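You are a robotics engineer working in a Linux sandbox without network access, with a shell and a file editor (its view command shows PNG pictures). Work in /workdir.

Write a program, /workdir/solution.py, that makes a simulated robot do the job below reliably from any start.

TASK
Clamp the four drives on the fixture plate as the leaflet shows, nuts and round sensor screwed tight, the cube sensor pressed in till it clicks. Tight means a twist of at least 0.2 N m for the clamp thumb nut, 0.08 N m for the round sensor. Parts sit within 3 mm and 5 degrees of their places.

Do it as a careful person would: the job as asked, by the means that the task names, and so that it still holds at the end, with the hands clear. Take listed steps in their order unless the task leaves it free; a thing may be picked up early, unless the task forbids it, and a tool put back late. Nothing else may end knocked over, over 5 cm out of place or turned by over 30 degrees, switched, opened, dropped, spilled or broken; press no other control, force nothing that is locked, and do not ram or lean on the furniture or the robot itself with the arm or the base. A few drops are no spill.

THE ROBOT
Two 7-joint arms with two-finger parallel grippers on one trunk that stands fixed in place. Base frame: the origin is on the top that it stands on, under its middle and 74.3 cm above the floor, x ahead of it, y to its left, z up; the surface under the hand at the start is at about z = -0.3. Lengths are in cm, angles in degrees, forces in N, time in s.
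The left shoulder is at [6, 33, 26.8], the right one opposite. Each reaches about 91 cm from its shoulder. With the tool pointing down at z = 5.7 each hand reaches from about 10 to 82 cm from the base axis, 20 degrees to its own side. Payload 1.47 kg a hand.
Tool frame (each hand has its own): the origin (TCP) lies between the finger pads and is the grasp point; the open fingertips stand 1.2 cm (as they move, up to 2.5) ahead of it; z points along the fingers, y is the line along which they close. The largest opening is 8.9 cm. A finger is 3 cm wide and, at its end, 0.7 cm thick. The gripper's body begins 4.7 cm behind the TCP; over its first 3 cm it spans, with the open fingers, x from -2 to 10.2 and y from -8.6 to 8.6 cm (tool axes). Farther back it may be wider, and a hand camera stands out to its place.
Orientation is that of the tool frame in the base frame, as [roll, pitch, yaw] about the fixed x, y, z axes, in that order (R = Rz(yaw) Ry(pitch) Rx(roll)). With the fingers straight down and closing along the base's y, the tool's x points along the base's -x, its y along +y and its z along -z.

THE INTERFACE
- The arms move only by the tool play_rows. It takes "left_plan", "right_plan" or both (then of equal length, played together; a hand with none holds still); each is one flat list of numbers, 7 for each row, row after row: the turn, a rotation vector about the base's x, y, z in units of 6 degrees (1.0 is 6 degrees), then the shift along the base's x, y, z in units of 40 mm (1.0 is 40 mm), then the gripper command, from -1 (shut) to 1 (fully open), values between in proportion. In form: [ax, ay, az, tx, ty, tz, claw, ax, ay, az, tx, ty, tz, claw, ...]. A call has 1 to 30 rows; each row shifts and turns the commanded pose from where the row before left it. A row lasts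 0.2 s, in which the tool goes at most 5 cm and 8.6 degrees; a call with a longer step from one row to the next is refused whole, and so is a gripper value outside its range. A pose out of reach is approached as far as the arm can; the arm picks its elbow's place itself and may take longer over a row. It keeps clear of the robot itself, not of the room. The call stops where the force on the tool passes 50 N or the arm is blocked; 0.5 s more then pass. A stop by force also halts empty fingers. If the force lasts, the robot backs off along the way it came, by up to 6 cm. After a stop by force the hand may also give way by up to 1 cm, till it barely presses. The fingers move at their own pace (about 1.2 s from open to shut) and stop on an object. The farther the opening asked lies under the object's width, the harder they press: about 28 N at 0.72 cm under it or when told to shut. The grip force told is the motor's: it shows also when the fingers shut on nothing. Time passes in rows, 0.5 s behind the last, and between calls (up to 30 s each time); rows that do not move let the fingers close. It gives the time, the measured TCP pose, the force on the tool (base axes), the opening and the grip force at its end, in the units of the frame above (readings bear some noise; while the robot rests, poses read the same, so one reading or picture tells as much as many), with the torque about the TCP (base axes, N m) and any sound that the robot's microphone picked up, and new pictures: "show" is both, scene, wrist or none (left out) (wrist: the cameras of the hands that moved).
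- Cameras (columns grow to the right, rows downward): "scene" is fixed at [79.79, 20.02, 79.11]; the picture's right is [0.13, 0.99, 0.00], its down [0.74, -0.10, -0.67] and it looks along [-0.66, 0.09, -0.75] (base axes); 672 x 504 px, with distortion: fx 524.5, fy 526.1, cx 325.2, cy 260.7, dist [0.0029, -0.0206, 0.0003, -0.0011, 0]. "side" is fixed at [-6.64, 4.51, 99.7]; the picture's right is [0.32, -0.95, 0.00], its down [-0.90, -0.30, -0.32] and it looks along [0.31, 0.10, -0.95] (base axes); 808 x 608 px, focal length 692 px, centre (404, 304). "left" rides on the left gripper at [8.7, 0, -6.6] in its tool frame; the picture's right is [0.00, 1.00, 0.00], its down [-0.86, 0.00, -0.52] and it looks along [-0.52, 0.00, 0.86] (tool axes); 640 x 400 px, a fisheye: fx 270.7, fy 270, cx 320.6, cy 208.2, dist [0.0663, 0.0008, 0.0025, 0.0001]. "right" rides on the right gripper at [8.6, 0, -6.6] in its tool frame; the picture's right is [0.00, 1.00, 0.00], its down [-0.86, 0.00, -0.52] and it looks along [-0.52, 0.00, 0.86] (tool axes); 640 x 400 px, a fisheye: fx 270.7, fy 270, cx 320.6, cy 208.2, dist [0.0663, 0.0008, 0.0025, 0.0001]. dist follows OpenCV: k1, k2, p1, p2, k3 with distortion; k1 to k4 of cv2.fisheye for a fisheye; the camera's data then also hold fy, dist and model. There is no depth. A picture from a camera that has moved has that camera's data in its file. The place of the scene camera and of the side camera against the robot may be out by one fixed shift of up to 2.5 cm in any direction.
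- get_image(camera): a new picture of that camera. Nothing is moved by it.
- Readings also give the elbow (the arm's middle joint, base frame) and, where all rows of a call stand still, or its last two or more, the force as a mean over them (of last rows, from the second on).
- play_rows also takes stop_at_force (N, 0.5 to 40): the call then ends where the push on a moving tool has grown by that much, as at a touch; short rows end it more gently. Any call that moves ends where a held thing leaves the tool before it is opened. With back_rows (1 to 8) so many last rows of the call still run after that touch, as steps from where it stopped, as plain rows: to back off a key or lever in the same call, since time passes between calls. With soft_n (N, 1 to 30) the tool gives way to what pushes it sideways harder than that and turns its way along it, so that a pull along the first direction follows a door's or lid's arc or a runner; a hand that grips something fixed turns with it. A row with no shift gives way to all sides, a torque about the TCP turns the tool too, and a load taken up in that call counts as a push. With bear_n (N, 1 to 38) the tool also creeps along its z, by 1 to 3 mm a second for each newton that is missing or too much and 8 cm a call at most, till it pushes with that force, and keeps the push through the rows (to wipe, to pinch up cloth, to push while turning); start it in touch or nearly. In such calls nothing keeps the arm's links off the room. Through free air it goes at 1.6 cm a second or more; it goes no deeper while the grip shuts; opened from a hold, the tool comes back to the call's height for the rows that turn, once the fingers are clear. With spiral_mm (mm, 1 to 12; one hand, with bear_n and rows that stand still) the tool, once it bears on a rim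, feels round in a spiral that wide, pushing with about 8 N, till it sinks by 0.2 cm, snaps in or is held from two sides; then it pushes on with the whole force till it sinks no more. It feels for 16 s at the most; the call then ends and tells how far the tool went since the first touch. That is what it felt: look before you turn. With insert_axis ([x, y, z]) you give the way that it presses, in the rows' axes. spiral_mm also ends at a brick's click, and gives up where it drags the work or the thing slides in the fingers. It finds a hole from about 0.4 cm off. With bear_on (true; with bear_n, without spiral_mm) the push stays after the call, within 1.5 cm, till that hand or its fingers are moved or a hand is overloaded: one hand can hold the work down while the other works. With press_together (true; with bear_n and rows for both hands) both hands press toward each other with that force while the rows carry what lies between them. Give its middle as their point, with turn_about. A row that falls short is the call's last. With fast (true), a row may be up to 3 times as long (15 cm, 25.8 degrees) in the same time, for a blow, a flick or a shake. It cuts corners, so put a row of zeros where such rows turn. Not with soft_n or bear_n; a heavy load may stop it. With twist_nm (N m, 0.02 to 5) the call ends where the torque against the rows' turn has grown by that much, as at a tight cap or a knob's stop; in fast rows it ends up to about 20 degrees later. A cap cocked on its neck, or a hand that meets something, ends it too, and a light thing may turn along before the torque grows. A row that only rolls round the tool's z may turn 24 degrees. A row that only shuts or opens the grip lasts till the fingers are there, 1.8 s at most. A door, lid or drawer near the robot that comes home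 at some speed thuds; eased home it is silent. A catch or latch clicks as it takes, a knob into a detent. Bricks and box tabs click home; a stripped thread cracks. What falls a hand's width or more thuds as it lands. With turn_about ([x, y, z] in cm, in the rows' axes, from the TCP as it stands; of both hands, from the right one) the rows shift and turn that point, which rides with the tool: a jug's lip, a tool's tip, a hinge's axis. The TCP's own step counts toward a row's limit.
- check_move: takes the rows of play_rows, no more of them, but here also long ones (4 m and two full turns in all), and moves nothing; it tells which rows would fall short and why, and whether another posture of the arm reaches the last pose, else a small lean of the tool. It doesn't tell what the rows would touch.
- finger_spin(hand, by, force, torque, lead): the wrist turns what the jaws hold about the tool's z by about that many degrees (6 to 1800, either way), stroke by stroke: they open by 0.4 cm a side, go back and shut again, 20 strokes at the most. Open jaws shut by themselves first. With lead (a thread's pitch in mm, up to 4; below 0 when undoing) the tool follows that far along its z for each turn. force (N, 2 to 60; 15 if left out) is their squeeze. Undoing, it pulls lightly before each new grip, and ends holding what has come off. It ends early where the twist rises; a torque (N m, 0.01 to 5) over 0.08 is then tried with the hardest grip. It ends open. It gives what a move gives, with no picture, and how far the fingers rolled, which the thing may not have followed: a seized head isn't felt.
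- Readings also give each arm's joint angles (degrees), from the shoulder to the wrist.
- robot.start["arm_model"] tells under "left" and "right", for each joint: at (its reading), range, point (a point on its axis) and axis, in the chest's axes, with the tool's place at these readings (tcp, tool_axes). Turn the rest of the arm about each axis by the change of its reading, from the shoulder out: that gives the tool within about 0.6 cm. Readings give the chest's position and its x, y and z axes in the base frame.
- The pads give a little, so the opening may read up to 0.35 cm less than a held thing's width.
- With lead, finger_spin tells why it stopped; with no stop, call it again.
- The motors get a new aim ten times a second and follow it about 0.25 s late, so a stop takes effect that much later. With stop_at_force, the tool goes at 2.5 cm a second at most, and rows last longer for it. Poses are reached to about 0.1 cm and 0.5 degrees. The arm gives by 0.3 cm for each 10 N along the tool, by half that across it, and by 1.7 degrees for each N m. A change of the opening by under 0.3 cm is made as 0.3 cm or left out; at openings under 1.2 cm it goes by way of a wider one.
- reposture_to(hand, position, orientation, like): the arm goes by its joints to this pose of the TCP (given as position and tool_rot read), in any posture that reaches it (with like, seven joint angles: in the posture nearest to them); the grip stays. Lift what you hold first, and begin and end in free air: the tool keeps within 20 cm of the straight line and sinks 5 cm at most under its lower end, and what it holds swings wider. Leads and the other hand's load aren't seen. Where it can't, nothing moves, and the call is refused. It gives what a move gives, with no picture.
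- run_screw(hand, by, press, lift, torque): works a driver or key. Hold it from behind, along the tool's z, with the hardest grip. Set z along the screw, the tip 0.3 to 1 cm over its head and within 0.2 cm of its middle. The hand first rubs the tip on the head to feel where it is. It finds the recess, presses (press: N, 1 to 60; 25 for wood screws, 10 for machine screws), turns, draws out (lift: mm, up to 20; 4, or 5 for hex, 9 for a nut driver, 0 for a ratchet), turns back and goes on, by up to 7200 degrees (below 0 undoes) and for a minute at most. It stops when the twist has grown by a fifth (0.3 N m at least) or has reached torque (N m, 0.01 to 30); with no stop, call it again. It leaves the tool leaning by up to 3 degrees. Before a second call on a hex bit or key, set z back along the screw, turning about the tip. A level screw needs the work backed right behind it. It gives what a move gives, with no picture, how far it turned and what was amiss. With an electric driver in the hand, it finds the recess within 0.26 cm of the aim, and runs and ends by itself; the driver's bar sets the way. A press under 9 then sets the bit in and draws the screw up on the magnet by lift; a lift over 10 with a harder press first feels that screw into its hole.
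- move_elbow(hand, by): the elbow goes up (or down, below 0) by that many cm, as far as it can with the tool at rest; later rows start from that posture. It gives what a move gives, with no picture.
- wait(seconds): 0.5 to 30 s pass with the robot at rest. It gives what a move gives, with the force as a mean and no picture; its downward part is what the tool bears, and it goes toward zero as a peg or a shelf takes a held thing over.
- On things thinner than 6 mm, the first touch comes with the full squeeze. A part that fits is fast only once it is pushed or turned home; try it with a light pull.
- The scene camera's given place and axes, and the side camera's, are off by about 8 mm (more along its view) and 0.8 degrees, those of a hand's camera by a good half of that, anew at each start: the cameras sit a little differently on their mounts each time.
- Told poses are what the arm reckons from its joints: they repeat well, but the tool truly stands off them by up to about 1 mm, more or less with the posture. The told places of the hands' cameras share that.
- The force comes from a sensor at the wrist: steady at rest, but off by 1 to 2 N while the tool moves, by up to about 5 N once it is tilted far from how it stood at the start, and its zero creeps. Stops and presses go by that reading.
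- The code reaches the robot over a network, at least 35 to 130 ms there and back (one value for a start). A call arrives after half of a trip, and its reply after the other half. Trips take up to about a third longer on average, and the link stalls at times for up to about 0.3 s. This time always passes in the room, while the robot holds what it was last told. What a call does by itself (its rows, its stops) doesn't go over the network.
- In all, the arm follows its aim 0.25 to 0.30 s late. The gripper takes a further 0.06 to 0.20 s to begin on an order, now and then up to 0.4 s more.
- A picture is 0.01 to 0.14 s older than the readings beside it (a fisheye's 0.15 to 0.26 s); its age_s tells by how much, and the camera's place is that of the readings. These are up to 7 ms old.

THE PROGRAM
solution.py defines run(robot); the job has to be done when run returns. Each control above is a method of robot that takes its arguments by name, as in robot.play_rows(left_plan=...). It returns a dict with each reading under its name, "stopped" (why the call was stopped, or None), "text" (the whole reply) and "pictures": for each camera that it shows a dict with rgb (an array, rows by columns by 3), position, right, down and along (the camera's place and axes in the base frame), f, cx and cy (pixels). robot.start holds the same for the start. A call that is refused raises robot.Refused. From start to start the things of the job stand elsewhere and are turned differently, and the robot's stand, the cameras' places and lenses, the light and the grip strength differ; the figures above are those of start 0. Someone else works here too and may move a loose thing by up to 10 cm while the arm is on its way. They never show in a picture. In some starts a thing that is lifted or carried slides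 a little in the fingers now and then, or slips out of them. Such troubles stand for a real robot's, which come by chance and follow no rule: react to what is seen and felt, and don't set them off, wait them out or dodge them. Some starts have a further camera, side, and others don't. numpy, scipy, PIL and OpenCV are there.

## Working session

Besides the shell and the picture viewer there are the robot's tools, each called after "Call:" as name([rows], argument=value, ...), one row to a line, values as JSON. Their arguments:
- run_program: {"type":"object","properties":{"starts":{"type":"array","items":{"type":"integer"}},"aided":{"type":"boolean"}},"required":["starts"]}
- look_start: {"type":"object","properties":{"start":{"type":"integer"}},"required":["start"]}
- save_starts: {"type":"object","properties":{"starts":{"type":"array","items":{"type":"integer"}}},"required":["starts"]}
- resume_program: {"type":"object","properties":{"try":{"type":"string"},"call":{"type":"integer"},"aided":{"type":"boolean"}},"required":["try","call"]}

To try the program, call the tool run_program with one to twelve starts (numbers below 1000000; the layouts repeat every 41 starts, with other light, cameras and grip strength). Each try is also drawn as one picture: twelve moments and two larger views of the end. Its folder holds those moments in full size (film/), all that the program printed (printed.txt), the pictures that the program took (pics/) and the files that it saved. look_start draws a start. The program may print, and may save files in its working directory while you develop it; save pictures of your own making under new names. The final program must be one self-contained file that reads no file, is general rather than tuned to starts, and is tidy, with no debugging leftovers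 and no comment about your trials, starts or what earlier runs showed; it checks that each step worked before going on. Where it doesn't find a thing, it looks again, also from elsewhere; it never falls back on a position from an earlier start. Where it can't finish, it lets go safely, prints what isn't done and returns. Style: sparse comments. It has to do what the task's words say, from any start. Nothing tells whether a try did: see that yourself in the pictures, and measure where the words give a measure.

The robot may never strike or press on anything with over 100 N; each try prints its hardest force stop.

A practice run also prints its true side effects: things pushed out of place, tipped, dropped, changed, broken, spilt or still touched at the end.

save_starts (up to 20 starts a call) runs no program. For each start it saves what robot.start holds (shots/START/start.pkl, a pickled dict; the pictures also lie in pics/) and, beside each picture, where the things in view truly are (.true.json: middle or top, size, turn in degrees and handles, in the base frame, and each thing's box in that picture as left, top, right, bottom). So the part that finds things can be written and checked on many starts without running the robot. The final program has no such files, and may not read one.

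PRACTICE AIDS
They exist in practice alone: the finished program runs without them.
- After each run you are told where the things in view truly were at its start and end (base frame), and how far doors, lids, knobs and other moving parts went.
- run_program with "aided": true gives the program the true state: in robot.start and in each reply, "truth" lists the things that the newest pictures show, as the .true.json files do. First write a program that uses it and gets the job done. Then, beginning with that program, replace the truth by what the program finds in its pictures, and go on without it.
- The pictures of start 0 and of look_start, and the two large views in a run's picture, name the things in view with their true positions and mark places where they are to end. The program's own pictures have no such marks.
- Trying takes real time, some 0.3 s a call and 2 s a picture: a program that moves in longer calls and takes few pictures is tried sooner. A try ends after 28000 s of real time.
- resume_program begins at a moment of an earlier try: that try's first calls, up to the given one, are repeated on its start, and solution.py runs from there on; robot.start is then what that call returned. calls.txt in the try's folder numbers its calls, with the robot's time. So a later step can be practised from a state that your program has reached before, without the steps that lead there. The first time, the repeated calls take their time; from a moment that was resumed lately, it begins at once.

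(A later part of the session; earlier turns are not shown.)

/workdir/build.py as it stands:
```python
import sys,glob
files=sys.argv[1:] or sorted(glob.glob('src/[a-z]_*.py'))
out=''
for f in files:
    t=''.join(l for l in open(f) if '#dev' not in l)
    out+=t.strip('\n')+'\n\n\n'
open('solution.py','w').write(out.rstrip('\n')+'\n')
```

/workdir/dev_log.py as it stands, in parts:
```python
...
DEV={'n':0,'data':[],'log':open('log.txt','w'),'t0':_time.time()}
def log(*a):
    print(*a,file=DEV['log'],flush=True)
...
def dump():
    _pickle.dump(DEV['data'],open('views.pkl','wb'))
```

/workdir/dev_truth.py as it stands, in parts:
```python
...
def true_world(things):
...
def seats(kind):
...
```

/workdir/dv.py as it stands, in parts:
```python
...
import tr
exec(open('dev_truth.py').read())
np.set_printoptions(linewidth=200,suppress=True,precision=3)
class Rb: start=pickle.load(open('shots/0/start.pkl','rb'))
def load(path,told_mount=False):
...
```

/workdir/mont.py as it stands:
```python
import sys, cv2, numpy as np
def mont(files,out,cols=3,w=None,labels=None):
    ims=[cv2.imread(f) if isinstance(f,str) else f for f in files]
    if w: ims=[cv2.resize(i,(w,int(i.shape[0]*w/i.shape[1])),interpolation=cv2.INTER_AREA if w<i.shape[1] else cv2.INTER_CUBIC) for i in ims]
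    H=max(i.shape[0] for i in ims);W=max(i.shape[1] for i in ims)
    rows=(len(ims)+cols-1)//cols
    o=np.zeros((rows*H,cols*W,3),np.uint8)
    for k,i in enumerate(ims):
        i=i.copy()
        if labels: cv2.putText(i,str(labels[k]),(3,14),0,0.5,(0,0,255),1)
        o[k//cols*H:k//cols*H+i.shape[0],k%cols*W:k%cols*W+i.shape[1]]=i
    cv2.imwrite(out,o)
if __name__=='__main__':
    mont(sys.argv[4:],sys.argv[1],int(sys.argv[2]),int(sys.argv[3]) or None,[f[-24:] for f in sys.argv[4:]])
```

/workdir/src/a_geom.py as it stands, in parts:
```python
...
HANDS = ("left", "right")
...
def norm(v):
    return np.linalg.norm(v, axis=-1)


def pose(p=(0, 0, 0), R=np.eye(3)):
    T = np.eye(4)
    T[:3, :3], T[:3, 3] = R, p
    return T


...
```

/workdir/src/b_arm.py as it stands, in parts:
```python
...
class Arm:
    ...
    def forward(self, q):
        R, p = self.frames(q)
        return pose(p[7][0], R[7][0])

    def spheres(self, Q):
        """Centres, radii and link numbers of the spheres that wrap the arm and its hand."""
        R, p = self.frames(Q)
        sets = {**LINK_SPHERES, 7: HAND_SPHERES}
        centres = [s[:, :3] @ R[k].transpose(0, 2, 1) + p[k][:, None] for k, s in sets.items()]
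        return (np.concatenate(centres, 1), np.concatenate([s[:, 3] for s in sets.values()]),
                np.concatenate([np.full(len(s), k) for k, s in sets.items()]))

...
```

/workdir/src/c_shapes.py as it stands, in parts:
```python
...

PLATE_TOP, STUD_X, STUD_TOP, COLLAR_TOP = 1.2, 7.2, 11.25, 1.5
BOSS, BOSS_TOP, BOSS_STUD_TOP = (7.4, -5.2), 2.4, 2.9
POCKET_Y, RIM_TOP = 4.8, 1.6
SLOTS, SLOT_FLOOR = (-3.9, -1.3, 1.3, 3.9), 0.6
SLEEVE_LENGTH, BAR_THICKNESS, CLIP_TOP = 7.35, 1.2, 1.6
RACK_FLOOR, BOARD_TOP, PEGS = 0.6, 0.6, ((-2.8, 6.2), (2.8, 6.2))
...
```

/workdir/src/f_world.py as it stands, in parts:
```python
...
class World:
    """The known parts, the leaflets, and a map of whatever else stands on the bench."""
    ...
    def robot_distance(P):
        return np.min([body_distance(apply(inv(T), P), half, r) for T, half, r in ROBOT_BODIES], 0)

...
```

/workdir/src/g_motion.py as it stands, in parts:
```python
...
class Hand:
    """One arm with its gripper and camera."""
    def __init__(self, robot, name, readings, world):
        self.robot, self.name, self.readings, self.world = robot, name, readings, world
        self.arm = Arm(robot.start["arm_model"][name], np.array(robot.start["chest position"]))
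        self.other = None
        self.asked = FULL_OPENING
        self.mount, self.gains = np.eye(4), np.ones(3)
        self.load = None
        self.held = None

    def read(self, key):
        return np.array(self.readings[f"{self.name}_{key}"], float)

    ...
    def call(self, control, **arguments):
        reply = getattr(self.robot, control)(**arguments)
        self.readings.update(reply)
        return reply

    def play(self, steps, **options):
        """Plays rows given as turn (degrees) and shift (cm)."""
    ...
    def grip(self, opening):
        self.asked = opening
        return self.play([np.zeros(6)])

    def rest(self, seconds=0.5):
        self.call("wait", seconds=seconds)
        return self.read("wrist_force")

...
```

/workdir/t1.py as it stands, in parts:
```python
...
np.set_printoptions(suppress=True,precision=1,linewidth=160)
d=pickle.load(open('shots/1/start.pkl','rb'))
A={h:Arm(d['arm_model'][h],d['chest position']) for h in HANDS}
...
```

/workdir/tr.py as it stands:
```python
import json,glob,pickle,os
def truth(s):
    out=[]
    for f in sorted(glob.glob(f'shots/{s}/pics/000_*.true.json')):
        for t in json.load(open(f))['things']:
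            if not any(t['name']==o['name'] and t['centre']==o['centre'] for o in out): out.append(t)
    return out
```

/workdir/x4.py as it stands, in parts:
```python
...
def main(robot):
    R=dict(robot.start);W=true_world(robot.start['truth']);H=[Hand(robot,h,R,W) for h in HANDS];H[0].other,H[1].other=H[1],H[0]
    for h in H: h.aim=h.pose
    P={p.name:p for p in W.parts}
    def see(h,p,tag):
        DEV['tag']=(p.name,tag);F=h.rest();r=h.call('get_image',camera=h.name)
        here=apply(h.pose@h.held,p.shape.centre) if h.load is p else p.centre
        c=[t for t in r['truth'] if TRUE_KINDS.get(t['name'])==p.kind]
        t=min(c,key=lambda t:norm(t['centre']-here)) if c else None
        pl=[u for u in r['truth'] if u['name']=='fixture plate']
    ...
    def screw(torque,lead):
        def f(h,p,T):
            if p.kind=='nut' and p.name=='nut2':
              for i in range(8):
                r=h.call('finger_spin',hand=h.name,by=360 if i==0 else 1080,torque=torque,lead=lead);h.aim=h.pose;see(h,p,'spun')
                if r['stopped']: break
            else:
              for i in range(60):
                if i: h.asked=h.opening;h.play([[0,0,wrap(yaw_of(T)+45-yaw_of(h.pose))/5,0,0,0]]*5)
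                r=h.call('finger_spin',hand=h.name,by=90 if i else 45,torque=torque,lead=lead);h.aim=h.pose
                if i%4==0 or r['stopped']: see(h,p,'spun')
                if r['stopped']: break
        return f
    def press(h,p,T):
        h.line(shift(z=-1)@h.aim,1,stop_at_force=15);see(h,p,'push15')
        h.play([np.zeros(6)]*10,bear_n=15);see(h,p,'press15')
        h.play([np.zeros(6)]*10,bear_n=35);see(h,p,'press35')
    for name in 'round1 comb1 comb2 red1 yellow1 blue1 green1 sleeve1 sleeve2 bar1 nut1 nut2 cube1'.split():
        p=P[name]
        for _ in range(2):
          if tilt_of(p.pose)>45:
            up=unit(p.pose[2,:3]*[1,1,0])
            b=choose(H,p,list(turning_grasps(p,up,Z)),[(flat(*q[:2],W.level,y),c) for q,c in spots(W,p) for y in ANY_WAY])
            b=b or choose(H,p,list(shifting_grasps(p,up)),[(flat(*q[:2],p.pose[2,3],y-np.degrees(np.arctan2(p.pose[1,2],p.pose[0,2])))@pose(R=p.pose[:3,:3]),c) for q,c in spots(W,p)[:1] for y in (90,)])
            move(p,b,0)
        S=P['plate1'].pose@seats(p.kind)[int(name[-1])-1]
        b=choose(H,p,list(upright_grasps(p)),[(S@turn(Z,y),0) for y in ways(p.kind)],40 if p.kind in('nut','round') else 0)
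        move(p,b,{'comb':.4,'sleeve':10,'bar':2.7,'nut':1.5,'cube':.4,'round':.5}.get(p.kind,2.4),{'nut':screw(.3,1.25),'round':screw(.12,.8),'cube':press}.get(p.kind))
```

```bash
cd /workdir && cat > t11.py <<'EOF'
from dv import *
import re
R=dict(Rb.start);W=World();H={h:Hand(Rb,h,R,W) for h in HANDS}
rows=[]
for f in sorted(glob.glob('runs/*/log.txt')):
    last={}
    for l in open(f):
        m=re.search(r'\d (l|r) repost.* q\[(.*?)\]',l)
        if m: q=np.array(m[2].split(','),float);h={'l':'left','r':'right'}[m[1]];ok=1
        else:
            m=re.search(r'REFUSED reposture_to(.*?)\[(.*?)\] \[(.*?)\]',l)
            if not m: continue
            q=np.array(m[2].split(),float);p=np.array(m[3].split(),float);h=min(HANDS,key=lambda h:norm(H[h].arm.forward(q)[:3,3]-p));ok=0
        C,r,link=H[h].arm.spheres(q);C=C[0];d=norm(C[:,:2])-r;i=d.argmin();e=W.robot_distance(C[link>=2])-r[link>=2]
        rows.append((d[i],ok,f[5:16],h,link[i],C[i].round(),e.min().round(1),q))
for r in sorted(rows,key=lambda r:r[0]):
    if not r[1] or r[0]<9: print('%.1f'%r[0],*r[1:])
EOF
python3 t11.py; python3 - <<'EOF'
import pickle
D=pickle.load(open('/workdir/runs/011_start1/views.pkl','rb'))
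seen=set()
for d in D[-14:]:
    for t in d['truth']:
        k=(t['name'],tuple(t['foot_top_z']))
        if k not in seen: seen.add(k);print(k,t['size'],t['tilt'])
EOF
```

```text
-1.9 0 011_start11 right 3 [ 3. -0. 47.] -0.1 [-64. -37. 134. 103. -14.  97. 138.]
1.9 1 010_start1/ right 3 [ 0. -7. 52.] 6.0 [132.  30. -84. 100.  27.  92. 162.]
1.9 1 010_start22 right 3 [ 0. -7. 52.] 6.0 [132.  30. -84. 100.  27.  91. 163.]
1.9 1 010_start25 right 3 [ 0. -7. 52.] 6.0 [132.  30. -84. 100.  26.  92. 162.]
1.9 1 010_start29 right 3 [ 0. -7. 52.] 6.0 [132.  30. -84. 100.  27.  92. 162.]
1.9 1 010_start30 right 3 [ 0. -7. 52.] 6.0 [132.  30. -84. 100.  27.  91. 162.]
1.9 1 010_start5/ right 3 [ 0. -7. 52.] 6.0 [132.  30. -84. 100.  27.  92. 162.]
1.9 1 010_start6/ right 3 [ 0. -7. 52.] 6.0 [132.  30. -84. 100.  27.  91. 162.]
1.9 1 010_start8/ right 3 [ 0. -7. 52.] 6.0 [132.  30. -84. 100.  27.  92. 162.]
1.9 1 010_start38 right 3 [ 0. -7. 52.] 6.0 [132.  30. -84. 101.  27.  91. 162.]
2.0 1 010_start18 right 3 [-0. -7. 52.] 5.6 [133.  30. -84. 100.  27.  91. 162.]
2.1 1 010_start12 right 3 [ 0. -7. 52.] 5.9 [133.  30. -85. 101.  27.  91. 162.]
2.1 1 010_start17 right 3 [ 0. -7. 52.] 5.9 [133.  30. -85. 101.  27.  91. 162.]
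2.9 0 011_start11 left 3 [ 7.  1. 49.] 8.6 [105.  33. -32. 102. -20.  99. 144.]
3.4 0 011_start11 right 3 [ 7. -4. 50.] 8.9 [ 73.  29.   6. 101. -31. 106. 156.]
6.2 1 010_start1/ right 3 [ 9. -6. 55.] 13.3 [ 75.  24.  -9.  80.  -3.  82. 126.]
6.4 1 011_start1/ right 3 [ 9. -6. 41.] 10.8 [68. 51.  1. 44. -1. 84. 78.]
6.4 1 010_start18 right 3 [ 9. -7. 55.] 13.6 [ 75.  23.  -9.  80.  -3.  82. 126.]
6.4 1 010_start29 right 3 [ 9. -6. 55.] 13.5 [ 75.  24. -10.  80.  -2.  82. 126.]
6.4 1 010_start38 right 3 [ 9. -6. 55.] 13.5 [ 75.  24. -10.  80.  -3.  82. 126.]
6.4 1 010_start6/ right 3 [ 9. -6. 55.] 13.5 [ 75.  24. -10.  80.  -3.  82. 126.]
6.4 1 010_start8/ right 3 [ 9. -6. 55.] 13.5 [ 75.  24. -10.  80.  -2.  82. 126.]
6.5 0 011_start11 left 3 [11.  2. 50.] 9.0 [ 90.  29. -14. 101. -25. 102. 150.]
6.6 1 010_start12 right 3 [ 9. -7. 55.] 13.7 [ 75.  23. -10.  80.  -2.  82. 126.]
6.6 1 010_start17 right 3 [ 9. -7. 55.] 13.7 [ 75.  23. -10.  80.  -3.  82. 126.]
6.6 1 010_start22 right 3 [ 9. -7. 55.] 13.7 [ 75.  23. -10.  80.  -3.  81. 126.]
6.6 1 010_start25 right 3 [ 9. -7. 55.] 13.7 [ 75.  23. -10.  80.  -3.  81. 126.]
6.8 1 010_start30 right 3 [ 9. -7. 55.] 13.9 [ 74.  23.  -9.  80.  -3.  82. 127.]
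6.8 1 010_start5/ right 3 [ 9. -7. 55.] 13.9 [ 74.  23.  -9.  80.  -3.  81. 127.]
7.2 0 011_start11 right 3 [11. -5. 50.] 8.6 [ 56.  32.  27. 100. -37. 111. 162.]
8.3 1 008_start1/ right 3 [10. -8. 44.] 13.1 [ 67.  42. -10.  67.  -5.  99. -23.]
8.4 1 011_start1/ right 3 [10. -8. 44.] 13.2 [ 67.  43. -12.  66.  -4. 100. -24.]
8.6 1 009_start1/ right 3 [10. -8. 44.] 13.5 [ 66.  42. -10.  67.  -5.  99. -23.]
8.7 1 011_start1/ right 3 [12. -5. 53.] 15.3 [62. 29.  7. 81. -3. 70. 78.]
('fixture plate', (-0.4, 10.8)) [18.0, 13.6, 11.2] 0
('comb block', (0.9, 3.9)) [10.6, 2.0, 3.0] 0
('red test drive', (1.7, 8.7)) [0.7, 10.0, 7.0] 0
('yellow test drive', (1.7, 8.7)) [0.7, 10.0, 7.0] 0
('blue test drive', (1.7, 8.7)) [0.7, 10.0, 7.0] 0
('green test drive', (1.7, 8.7)) [0.7, 10.0, 7.0] 0
('spacer sleeve', (1.4, 8.7)) [1.8, 1.8, 7.3] 0
('spacer sleeve', (13.6, 20.9)) [1.8, 1.8, 7.3] 0
('clamp bar', (-0.4, 1.3)) [17.2, 3.0, 1.6] 0
('clamp thumb nut', (-0.4, 1.5)) [2.7, 2.7, 1.9] 0
('round sensor', (2.0, 5.1)) [1.9, 1.9, 3.1] 0
('cube sensor', (-0.4, 1.2)) [1.6, 1.6, 2.2] 90
('peg board', (-0.4, 1.8)) [10.0, 18.0, 2.2] 0
('drive holder', (-0.4, 2.0)) [11.0, 12.0, 2.4] 0
('spacer sleeve', (11.8, 19.1)) [1.8, 1.8, 7.3] 0
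('spacer sleeve', (1.4, 8.8)) [1.8, 1.8, 7.3] 0
```

View /workdir/runs/011_start1/film.png

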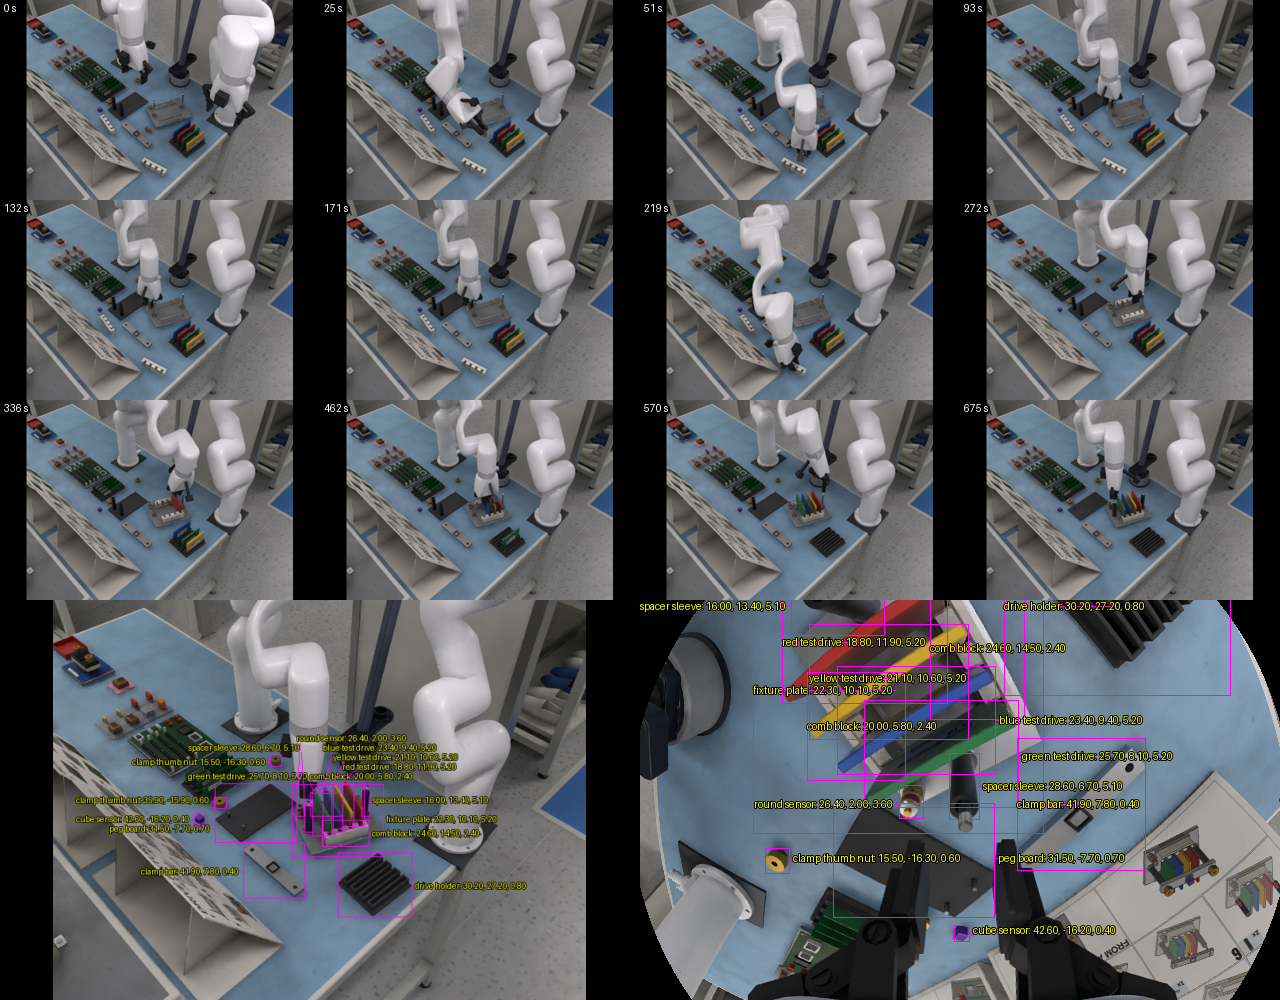

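```bash
cd /workdir && python3 - <<'EOF'
import re,pickle,tr
s=open('src/c_shapes.py').read()
s=s.replace("SLOTS, SLOT_FLOOR = (-3.9, -1.3, 1.3, 3.9), 0.6","SLOTS, SLOT_FLOOR = (-3.9, -1.3, 1.3, 3.9), 0.8")
s=s.replace("SLEEVE_LENGTH, BAR_THICKNESS, CLIP_TOP = 7.35, 1.2, 1.6","SLEEVE_SEAT, SLEEVE_LENGTH, BAR_THICKNESS, CLIP_TOP = 1.78, 7.32, 1.2, 1.6")
open('src/c_shapes.py','w').write(s)
s=open('dev_truth.py').read().replace('COLLAR_TOP','SLEEVE_SEAT');open('dev_truth.py','w').write(s)
st=pickle.load(open('shots/1/start.pkl','rb'))
s=open('x4.py').read()
s=s.replace("    R=dict(robot.start);W=true_world(robot.start['truth'])","    log(list(robot.start));robot.start.setdefault('arm_model',%r)\n    R=dict(robot.start);W=true_world(%r)"%(st['arm_model'],tr.truth(1)))
s=s.replace("        p=P[name]\n","        p=P[name]\n        if p.kind not in('bar','nut','cube'): p.pose=P['plate1'].pose@seats(p.kind)[int(name[-1])-1];continue\n")
s=s.replace("p.name=='nut2'","True")
open('x5.py','w').write(s)
EOF
python3 build.py src/[a-z]_*.py dev_log.py dev_truth.py x5.py; tail -2 runs/011_start1/calls.txt | cut -c1-200
```

```text
617 674.5 s wait
618 674.6 s get_image
```

Call:
resume_program(try="011_start1", call=618, aided=true)

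```text
start 1: the program ran to its end; ended at 1242 s after 246 calls; force stops 0; side effects: none; picture: runs/012_start1/film.png
truly, at the start (base frame, cm): fixture plate middle [22.4, 10.1, 5.2], turned -28.0 degrees; comb block middle [49.6, 24.7, 1.1], turned -80.0 degrees; comb block middle [47.0, -5.6, 1.1], turned 75.0 degrees; red test drive middle [30.0, 25.9, 3.7], turned -99.0 degrees; yellow test drive middle [30.8, 31.0, 3.7], turned -99.0 degrees; blue test drive middle [29.6, 23.3, 3.7], turned -99.0 degrees; green test drive middle [30.4, 28.5, 3.7], turned -99.0 degrees; spacer sleeve middle [37.9, -5.5, 3.9], turned -95.0 degrees; spacer sleeve middle [37.4, -11.1, 3.9], turned -95.0 degrees; clamp bar middle [41.9, 7.8, 0.4], turned -95.0 degrees; clamp thumb nut middle [35.9, -15.9, 0.6], turned -107.0 degrees; clamp thumb nut middle [15.5, -16.3, 0.6], turned 89.0 degrees; round sensor middle [36.3, 10.2, 0.4], turned 171.0 degrees; cube sensor middle [42.6, -16.2, 0.4], turned -84.0 degrees; drive fixture leaflet middle [61.5, 0.3, 12.9], turned -95.0 degrees; peg board middle [31.5, -7.7, 0.7], turned -95.0 degrees
truly, at the end (base frame, cm): fixture plate middle [22.3, 10.1, 5.2], turned -28.0 degrees; comb block middle [19.9, 5.8, 2.4], turned -28.0 degrees; comb block middle [24.6, 14.5, 2.4], turned 152.0 degrees; red test drive middle [18.7, 11.9, 5.2], turned -28.0 degrees; yellow test drive middle [21.0, 10.7, 5.2], turned -28.0 degrees; blue test drive middle [23.3, 9.4, 5.2], turned -28.0 degrees; green test drive middle [25.7, 8.2, 5.2], turned -28.0 degrees; spacer sleeve middle [16.0, 13.4, 5.1], turned -96.0 degrees; spacer sleeve middle [28.6, 6.7, 5.1], turned -82.0 degrees; clamp bar middle [22.3,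 10.1, 9.5], turned -28.0 degrees; clamp thumb nut middle [15.9, 13.5, 10.9], turned -131.0 degrees; clamp thumb nut middle [28.7, 6.7, 10.9], turned -165.0 degrees; round sensor middle [26.4, 2.0, 3.6], turned -71.0 degrees; cube sensor middle [22.3, 10.2, 11.1], turned 152.0 degrees; drive holder middle [30.2, 27.2, 0.8], turned -99.0 degrees; peg board middle [31.5, -7.7, 0.7], turned -95.0 degrees
```

```bash
cd /workdir && grep -v "dev \[" runs/012_start1/log.txt | grep -E "==|short|finger|spun|press|push|bear|heard|MOVED| down| left F|force: 15" | sed -e 's/plate (.*//' -e 's/the force on the tool changed.*got//' | cut -c1-330 | head -60
```

```text
== bar1 right 0.0
 see bar1 down F [-0.3 -0.9  3.2] off (array([-0.03, -0.04, -0.33]), [22.3, 10.1, 9.5], -28.0, 0) 
 short 0.04
 see bar1 left F [-0.3 -0.4  0.1] off (array([0.  , 0.  , 0.03]), [22.3, 10.1, 9.5], -28.0, 0) 
== nut1 right 0.0
 see nut1 down F [-0.1 -0.4  0.7] off (array([-0.05, -0.04, -0.09]), [16.0, 13.5, 11.6], -118.0, 0) 
 short 0.72
   #62 761.6 r finger {by: 360,torque: 0.3,lead: 1.25} p[16.02,13.47,13.53] r[179.9,-0.4,61.9] F[-0.5,-0.3,0.6] T[0.06,-0.07,-0.02] w4.09/0.0  fingers rolled: 360.0 | strokes: 4
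 see nut1 spun F [-0.4 -0.2  0.5] off (array([-0.03,  0.02, -0.07]), [16.0, 13.5, 11.5], -118.0, 0) 
   #65 826.2 r finger {by: 1080,torque: 0.3,lead: 1.25} p[16.02,13.43,13.14] r[180.0,-0.6,-78.2] F[0.0,-0.1,0.4] T[0.05,-0.02,0.0] w4.09/0.2  fingers rolled: 1040.0 | strokes: 7
 see nut1 spun F [ 0.  -0.2  0.5] off (array([-0.02,  0.09, -0.08]), [16.0, 13.5, 11.1], -78.0, 0) 
   #68 896.2 r finger {by: 1080,torque: 0.3,lead: 1.25} p[16.01,13.52,12.83] r[179.6,0.4,71.8] F[-0.3,-0.5,0.3] T[0.11,-0.06,-0.01] w4.03/0.0  fingers rolled: 775.0 | strokes: 7 | stopped: the twist at the wrist rose to the torque asked for
 see nut1 spun F [-0.3 -0.5  0.4] off (array([-0.02, -0.  ,  0.03]), [16.0, 13.5, 10.9], -131.0, 0) 
 see nut1 left F [-0.4  0.   0.4] off (array([0.06, 0.02, 0.08]), [16.0, 13.5, 10.9], -131.0, 0) 
== nut2 right 0.0
 see nut2 down F [-0.4 -0.2 -0.4] off (array([-0.08, -0.02, -0.06]), [28.6, 6.7, 11.8], 93.0, 2) 
 short 1.03
   #112 954.8 r finger {by: 360,torque: 0.3,lead: 1.25} p[28.7,6.64,13.76] r[179.9,-0.1,92.1] F[-0.7,-0.5,0.5] T[0.11,-0.13,0.0] w4.03/0.0  fingers rolled: 360.0 | strokes: 3
 see nut2 spun F [-0.7 -0.5  0.5] off (array([-0.  ,  0.06, -0.2 ]), [28.7, 6.7, 11.6], 94.0, 0) 
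   #115 1018.2 r finger {by: 1080,torque: 0.3,lead: 1.25} p[28.7,6.71,13.46] r[-179.4,0.3,32.0] F[-0.5,-0.5,0.3] T[0.09,-0.09,-0.01] w4.12/0.1  fingers rolled: 960.0 | strokes: 6
 see nut2 spun F [-0.5 -0.5  0.2] off (array([ 0.01, -0.02, -0.3 ]), [28.7, 6.7, 11.2], -146.0, 0) 
   #118 1081.1 r finger {by: 1080,torque: 0.3,lead: 1.25} p[28.74,6.71,13.24] r[-179.3,-0.3,31.1] F[-0.6,-0.3,0.5] T[0.08,-0.11,0.0] w4.12/0.0  fingers rolled: 900.0 | strokes: 6
 see nut2 spun F [-0.6 -0.3  0.5] off (array([-0.04, -0.04, -0.38]), [28.7, 6.7, 10.9], 35.0, 0) 
   #121 1117.7 r finger {by: 1080,torque: 0.3,lead: 1.25} p[28.72,6.69,13.25] r[179.4,-0.2,-145.5] F[-0.6,0.2,0.3] T[0.0,-0.12,-0.01] w4.09/0.1  fingers rolled: 226.0 | strokes: 4 | stopped: the twist at the wrist rose to the torque asked for
 see nut2 spun F [-0.6  0.1  0.4] off (array([-0.  , -0.  , -0.39]), [28.7, 6.7, 10.9], -165.0, 0) 
 see nut2 left F [-0.8  0.1  0.2] off (array([ 0.04, -0.02,  0.08]), [28.7, 6.7, 10.9], -165.0, 0) 
== cube1 right 9.424828605468346e-12
 see cube1 down F [-0.7  0.1  0.8] off (array([-0.05,  0.06, -0.06]), [42.0, 6.7, 0.4], -103.0, 90) 
 short 0.06
 see cube1 left F [-0.6 -0.1  0.5] off (array([-0.1, -0. ,  0. ]), [41.9, 6.6, 0.4], 90.0, 90) 
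== cube1 right 0
 see cube1 down F [-2.  -0.9  4.8] off (array([-0.04, -0.05, -0.  ]), [42.0, 7.0, 0.7], 120.0, 0) 
 short -0.0
 see cube1 left F [-0.6 -0.3  0.2] off (array([ 0.,  0., -0.]), [42.0, 7.0, 0.7], 120.0, 0) 
== cube1 right 0.0
 see cube1 down F [-0.9  0.3  0.9] off (array([-0.01, -0.04, -0.02]), [22.3, 10.1, 11.1], 152.0, 0) 
 short 0.15
   #229 1225.9 r play_r5 {stop_at_force: 15} p[22.31,10.15,13.1] r[-180.0,-0.1,151.7] F[-1.0,0.1,1.2] T[-0.05,-0.16,-0.02] w1.61/27.4  stopped in row 5 (right hand): 
 see cube1 push15 F [-1.   0.1  1. ] off (array([ 0.  , -0.05, -0.02]), [22.3, 10.1, 11.1], 152.0, 0) 
   #232 1229.7 r play_r10 {bear_n: 15} p[22.31,10.16,13.08] r[-180.0,-0.1,151.6] F[-3.6,-6.9,15.2] T[-0.24,-0.09,-0.04] w1.61/27.4  
 see cube1 press15 F [-3.6 -6.8 15.1] off (array([-0.01,  0.04, -0.  ]), [22.3, 10.2, 11.1], 152.0, 0) 
   #235 1233.4 r play_r10 {bear_n: 35} p[22.31,10.19,12.9] r[-180.0,-0.2,151.7] F[-8.4,-15.7,33.9] T[-0.44,0.0,-0.05] w1.61/27.5  
 see cube1 press35 F [ -8.2 -15.7  34. ] off (array([-0.  ,  0.01,  0.18]), [22.3, 10.2, 11.1], 152.0, 0) 
 see cube1 left F [-0.7  0.3  0.3] off (array([0.  , 0.1 , 0.13]), [22.3, 10.2, 11.1], 152.0, 0) 
```

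View /workdir/runs/012_start1/film.png

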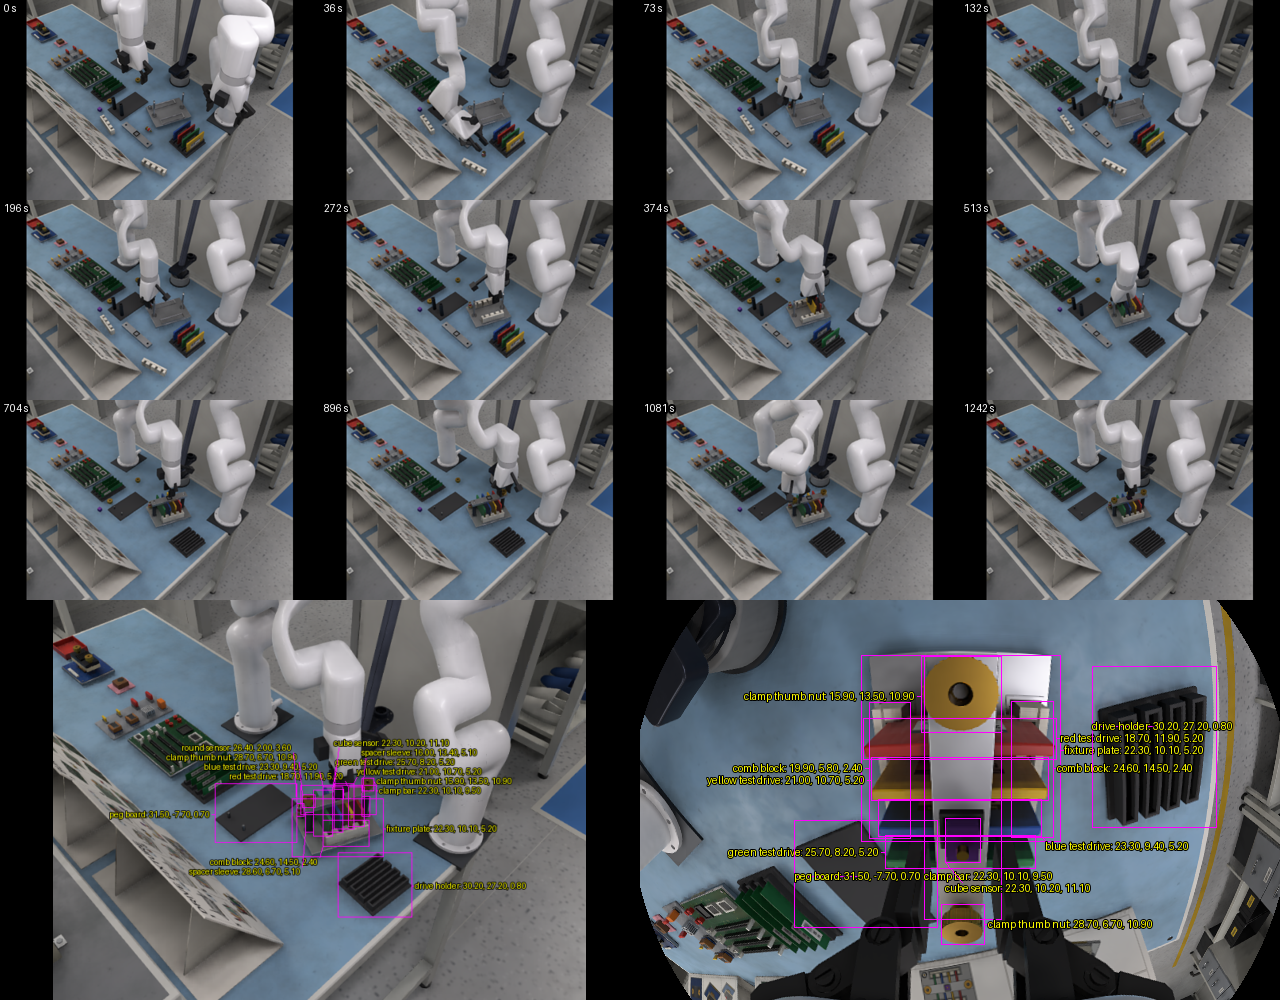

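```bash
cd /workdir && head -1 runs/012_start1/log.txt; grep -n "heard\|click" runs/012_start1/log.txt | cut -c1-420; grep -n -A14 "#226 " runs/012_start1/log.txt | cut -c1-380; python3 - <<'EOF'
import pickle,cv2,numpy as np
from mont import mont
D=pickle.load(open('/workdir/runs/012_start1/views.pkl','rb'))
ims=[]
for d in D[-9:]:
    print(d['tag'],[(t['name'],t['foot_top_z']) for t in d['truth'] if t['name'] in('cube sensor','clamp bar','clamp thumb nut')])
for d in D[-8:]:
    ims.append(cv2.resize((255*(d['pic']['rgb'][150:330,240:400,::-1]/255)**.6).astype(np.uint8),None,fx=2.2,fy=2.2,interpolation=cv2.INTER_CUBIC))
print([t for t in D[-1]['truth'] if t['name']=='cube sensor'])
mont(ims,'v/a.png',4)
EOF
```

```text
['stopped', 'text', 'time_s', 'left_position', 'left_tool_rot', 'left_wrist_force', 'left_wrist_torque', 'left_gripper_width', 'left_gripper_force', 'left_joint angles', 'left_elbow', 'right_position', 'right_tool_rot', 'right_wrist_force', 'right_wrist_torque', 'right_gripper_width', 'right_gripper_force', 'right_joint angles', 'right_elbow', 'chest position', 'chest axes', 'taken', 'truth', 'pictures', 'arm_model']
249:   #226 1223.3 r play_r5 {stop_at_force: 5} p[22.31,10.13,13.1] r[-180.0,0.0,151.7] F[-1.0,0.1,1.1] T[-0.03,-0.14,0.0] w1.61/27.2  stopped in row 5 (right hand): the force on the tool changed by as much as was asked; the commanded pose now lies on the row's line, as far along as the tool got
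250-      dev [1 3 0] [-0.   0.  -0.3]
251- see cube1 down F [-0.9  0.3  0.9] off (array([-0.01, -0.04, -0.02]), [22.3, 10.1, 11.1], 152.0, 0) plate ([22.3, 10.1, 5.2], -28.0)
252- short 0.15
253-   #229 1225.9 r play_r5 {stop_at_force: 15} p[22.31,10.15,13.1] r[-180.0,-0.1,151.7] F[-1.0,0.1,1.2] T[-0.05,-0.16,-0.02] w1.61/27.4  stopped in row 5 (right hand): the force on the tool changed by as much as was asked; the commanded pose now lies on the row's line, as far along as the tool got
254-      dev [1 5 0] [ 0.   0.1 -0.3]
255- see cube1 push15 F [-1.   0.1  1. ] off (array([ 0.  , -0.05, -0.02]), [22.3, 10.1, 11.1], 152.0, 0) plate ([22.3, 10.1, 5.2], -28.0)
256-   #232 1229.7 r play_r10 {bear_n: 15} p[22.31,10.16,13.08] r[-180.0,-0.1,151.6] F[-3.6,-6.9,15.2] T[-0.24,-0.09,-0.04] w1.61/27.4  
257-      dev [0 0 0] [0. 0. 0.]
258- see cube1 press15 F [-3.6 -6.8 15.1] off (array([-0.01,  0.04, -0.  ]), [22.3, 10.2, 11.1], 152.0, 0) plate ([22.3, 10.1, 5.2], -28.0)
259-   #235 1233.4 r play_r10 {bear_n: 35} p[22.31,10.19,12.9] r[-180.0,-0.2,151.7] F[-8.4,-15.7,33.9] T[-0.44,0.0,-0.05] w1.61/27.5  
260-      dev [0 0 0] [0. 0. 0.]
261- see cube1 press35 F [ -8.2 -15.7  34. ] off (array([-0.  ,  0.01,  0.18]), [22.3, 10.2, 11.1], 152.0, 0) plate ([22.3, 10.1, 5.2], -28.0)
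262-   #238 1236.7 r play_r1  p[22.3,10.17,12.91] r[179.9,0.0,151.7] F[-0.3,0.1,0.5] T[0.02,-0.08,-0.01] w2.79/0.0  
263-      dev [-1 -2  1] [-0.  -0.2 -0. ]
('cube1', 'carried') [('clamp bar', [8.7, 10.4]), ('clamp thumb nut', [9.9, 11.8]), ('clamp thumb nut', [9.9, 11.8]), ('cube sensor', [13.7, 15.9])]
('cube1', 'above') [('clamp bar', [8.7, 10.4]), ('clamp thumb nut', [9.9, 11.8]), ('clamp thumb nut', [9.9, 11.8]), ('cube sensor', [11.0, 13.2])]
('cube1', 'down') [('clamp bar', [8.7, 10.4]), ('clamp thumb nut', [9.9, 11.8]), ('clamp thumb nut', [9.9, 11.8]), ('cube sensor', [10.0, 12.2])]
('cube1', 'push15') [('clamp bar', [8.7, 10.4]), ('clamp thumb nut', [9.9, 11.8]), ('clamp thumb nut', [9.9, 11.8]), ('cube sensor', [10.0, 12.2])]
('cube1', 'press15') [('clamp bar', [8.7, 10.4]), ('clamp thumb nut', [9.9, 11.8]), ('clamp thumb nut', [9.9, 11.8]), ('cube sensor', [10.0, 12.2])]
('cube1', 'press35') [('clamp bar', [8.7, 10.4]), ('clamp thumb nut', [9.9, 11.8]), ('clamp thumb nut', [9.9, 11.8]), ('cube sensor', [10.0, 12.2])]
('cube1', 'open') [('clamp bar', [8.7, 10.4]), ('clamp thumb nut', [9.9, 11.8]), ('clamp thumb nut', [9.9, 11.8]), ('cube sensor', [10.0, 12.2])]
('cube1', 'left') [('clamp bar', [8.7, 10.4]), ('clamp thumb nut', [9.9, 11.8]), ('clamp thumb nut', [9.9, 11.8]), ('cube sensor', [10.0, 12.2])]
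('cube1', 'high') [('clamp bar', [8.7, 10.4]), ('clamp thumb nut', [9.9, 11.8]), ('clamp thumb nut', [9.9, 11.8]), ('cube sensor', [10.0, 12.2])]
[{'name': 'cube sensor', 'centre': [22.3, 10.2, 11.1], 'size': [1.6, 1.6, 2.2], 'yaw': 152.0, 'tilt': 0, 'foot_top_z': [10.0, 12.2]}]
```

View /workdir/v/a.png

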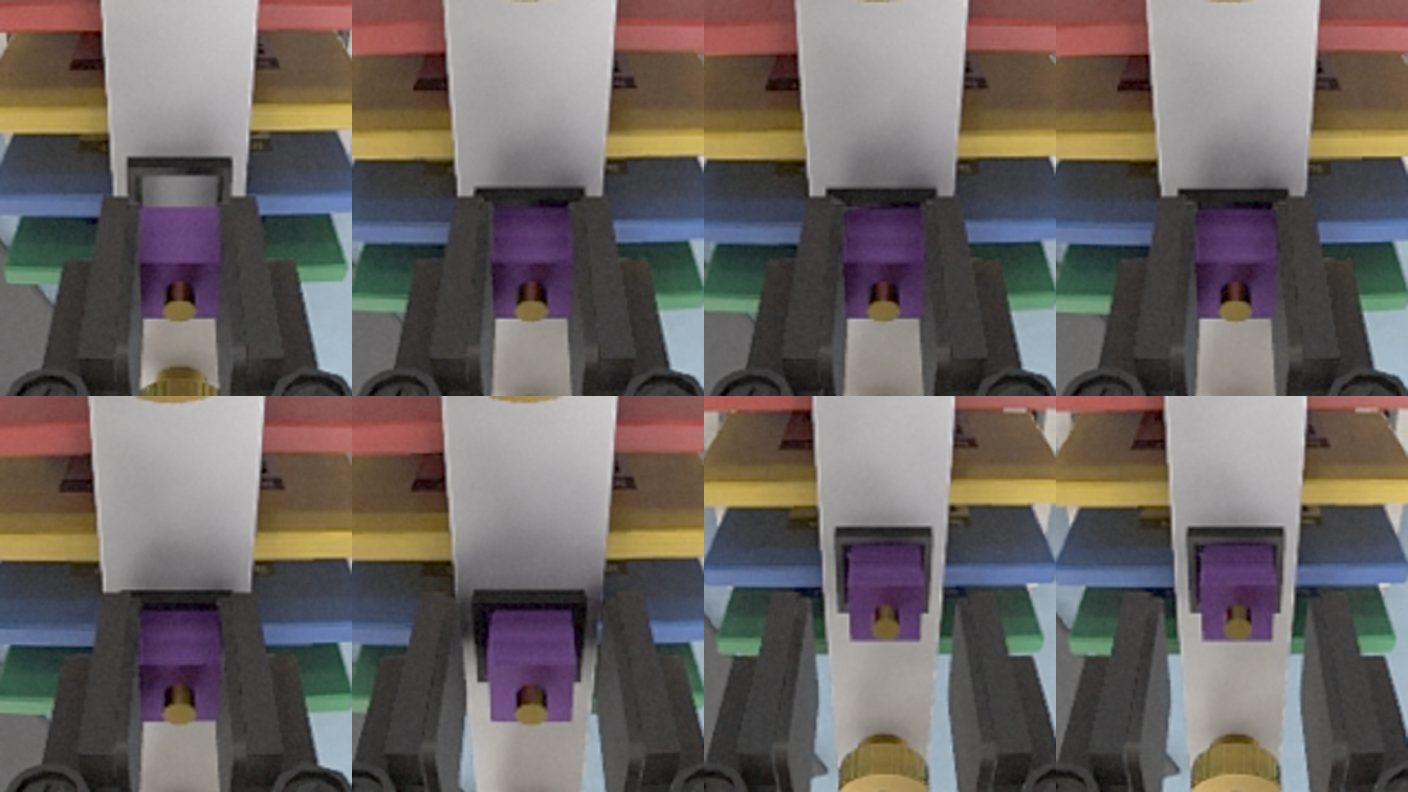

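```bash
cd /workdir && grep -B2 "cube1 shut" runs/012_start1/log.txt | cut -c1-120; grep -n "1223.3\|122[0-2]\." runs/012_start1/calls.txt; cat > x6.py <<'EOF'
def run(robot):
    R=dict(robot.start);W=World();H=[Hand(robot,h,R,W) for h in HANDS];H[0].other,H[1].other=H[1],H[0];h=H[1];h.asked=0
    def see(tag):
        DEV['tag']=tag;F=h.rest();r=h.call('get_image',camera=h.name)
        log(tag,F,[(t['foot_top_z'],t['yaw']) for t in r['truth'] if t['name'] in('cube sensor','fixture plate')])
    def dz(d,f,v=.1):
        n=int(abs(d)/v+.5);r=h.play([[0,0,0,0,0,d/n]]*n,stop_at_force=f);log([k for k in r if not k.startswith(('left','right','chest'))]);return r['stopped']
    for f in (2,5,10,15,22,30):
        dz(-1.5,f);see('down%d'%f);s=dz(.8,3);see('pull')
        if s: break
    if not s: dz(-1.2,5)
    h.grip(2.8);dz(2.2,5,.5);h.grip(0);dz(-1.5,4);see('on pin')
    for f in (20,30,38): h.play([np.zeros(6)]*10,bear_n=f);see('pin%d'%f)
    h.play([[0,0,0,0,0,.6]]);h.grip(2.8);dz(-2.0,4,.4);h.grip(0);dz(.8,4);see('pull')
    dump()
EOF
python3 build.py src/[a-z]_*.py dev_log.py x6.py
```

```text
   #143 1139.3 r play_r1  p[42.56,-16.21,2.29] r[-179.8,-0.1,-83.9] F[-0.7,0.0,0.6] T[0.03,-0.14,0.0] w1.61/28.0  
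      dev [-4 -1  5] [-0.1 -0.2  0.1]
 see cube1 shut F [-0.7 -0.1  0.4] off (array([-0.07,  0.01, -0.05]), [42.5, -16.2, 0.4], 43.0, 90) plate ([22.3, 10.1, 
--
   #178 1173.8 r play_r1  p[41.93,8.28,2.77] r[179.9,34.0,89.9] F[-0.9,0.0,0.2] T[0.05,-0.13,0.07] w1.61/27.7  
      dev [ 3 -2  5] [-0.  -0.1 -0. ]
 see cube1 shut F [-1.   0.   0.2] off (array([-0.03,  0.02, -0.05]), [41.9, 6.6, 0.4], -146.0, 90) plate ([22.3, 10.1, 
--
   #213 1211.5 r play_r1  p[41.99,7.0,2.65] r[-179.9,0.1,119.9] F[-0.6,0.3,0.5] T[-0.02,-0.11,-0.01] w1.61/27.9  
      dev [-1  0 -3] [-0.1  0.  -0.1]
 see cube1 shut F [-0.6  0.2  0.5] off (array([0.01, 0.  , 0.03]), [42.0, 7.0, 0.7], 120.0, 0) plate ([22.3, 10.1, 5.2],
837:837 1220.4 s play_rows
838:838 1221.4 s wait
839:839 1221.5 s get_image
840:840 1223.3 s play_rows
```

Call:
resume_program(try="012_start1", call=839, aided=true)

```text
start 1: the program ran to its end; ended at 1299 s after 59 calls; force stops 0; side effects: fx bar is still touched; picture: runs/013_start1/film.png
truly, at the start (base frame, cm): fixture plate middle [22.4, 10.1, 5.2], turned -28.0 degrees; comb block middle [49.6, 24.7, 1.1], turned -80.0 degrees; comb block middle [47.0, -5.6, 1.1], turned 75.0 degrees; red test drive middle [30.0, 25.9, 3.7], turned -99.0 degrees; yellow test drive middle [30.8, 31.0, 3.7], turned -99.0 degrees; blue test drive middle [29.6, 23.3, 3.7], turned -99.0 degrees; green test drive middle [30.4, 28.5, 3.7], turned -99.0 degrees; spacer sleeve middle [37.9, -5.5, 3.9], turned -95.0 degrees; spacer sleeve middle [37.4, -11.1, 3.9], turned -95.0 degrees; clamp bar middle [41.9, 7.8, 0.4], turned -95.0 degrees; clamp thumb nut middle [35.9, -15.9, 0.6], turned -107.0 degrees; clamp thumb nut middle [15.5, -16.3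, 0.6], turned 89.0 degrees; round sensor middle [36.3, 10.2, 0.4], turned 171.0 degrees; cube sensor middle [42.6, -16.2, 0.4], turned -84.0 degrees; drive fixture leaflet middle [61.5, 0.3, 12.9], turned -95.0 degrees; peg board middle [31.5, -7.7, 0.7], turned -95.0 degrees
truly, at the end (base frame, cm): fixture plate middle [22.3, 10.1, 5.2], turned -28.0 degrees; comb block middle [20.0, 5.8, 2.4], turned -28.0 degrees; comb block middle [24.6, 14.5, 2.4], turned 152.0 degrees; red test drive middle [18.8, 11.9, 5.2], turned -28.0 degrees; yellow test drive middle [21.0, 10.7, 5.2], turned -28.0 degrees; blue test drive middle [23.3, 9.4, 5.2], turned -28.0 degrees; green test drive middle [25.6, 8.2, 5.2], turned -28.0 degrees; spacer sleeve middle [16.0, 13.4, 5.1], turned -96.0 degrees; spacer sleeve middle [28.6, 6.8, 5.1], turned -82.0 degrees; clamp bar middle [22.3, 10.1, 9.5], turned -28.0 degrees; clamp thumb nut middle [16.0, 13.5, 10.9], turned -127.0 degrees; clamp thumb nut middle [28.7, 6.7, 10.9], turned 76.0 degrees; round sensor middle [26.4, 2.1, 3.6], turned -71.0 degrees; cube sensor middle [22.3, 10.1, 11.0], turned 152.0 degrees; drive holder middle [30.2, 27.2, 0.8], turned -99.0 degrees; peg board middle [31.5, -7.7, 0.7], turned -95.0 degrees
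```

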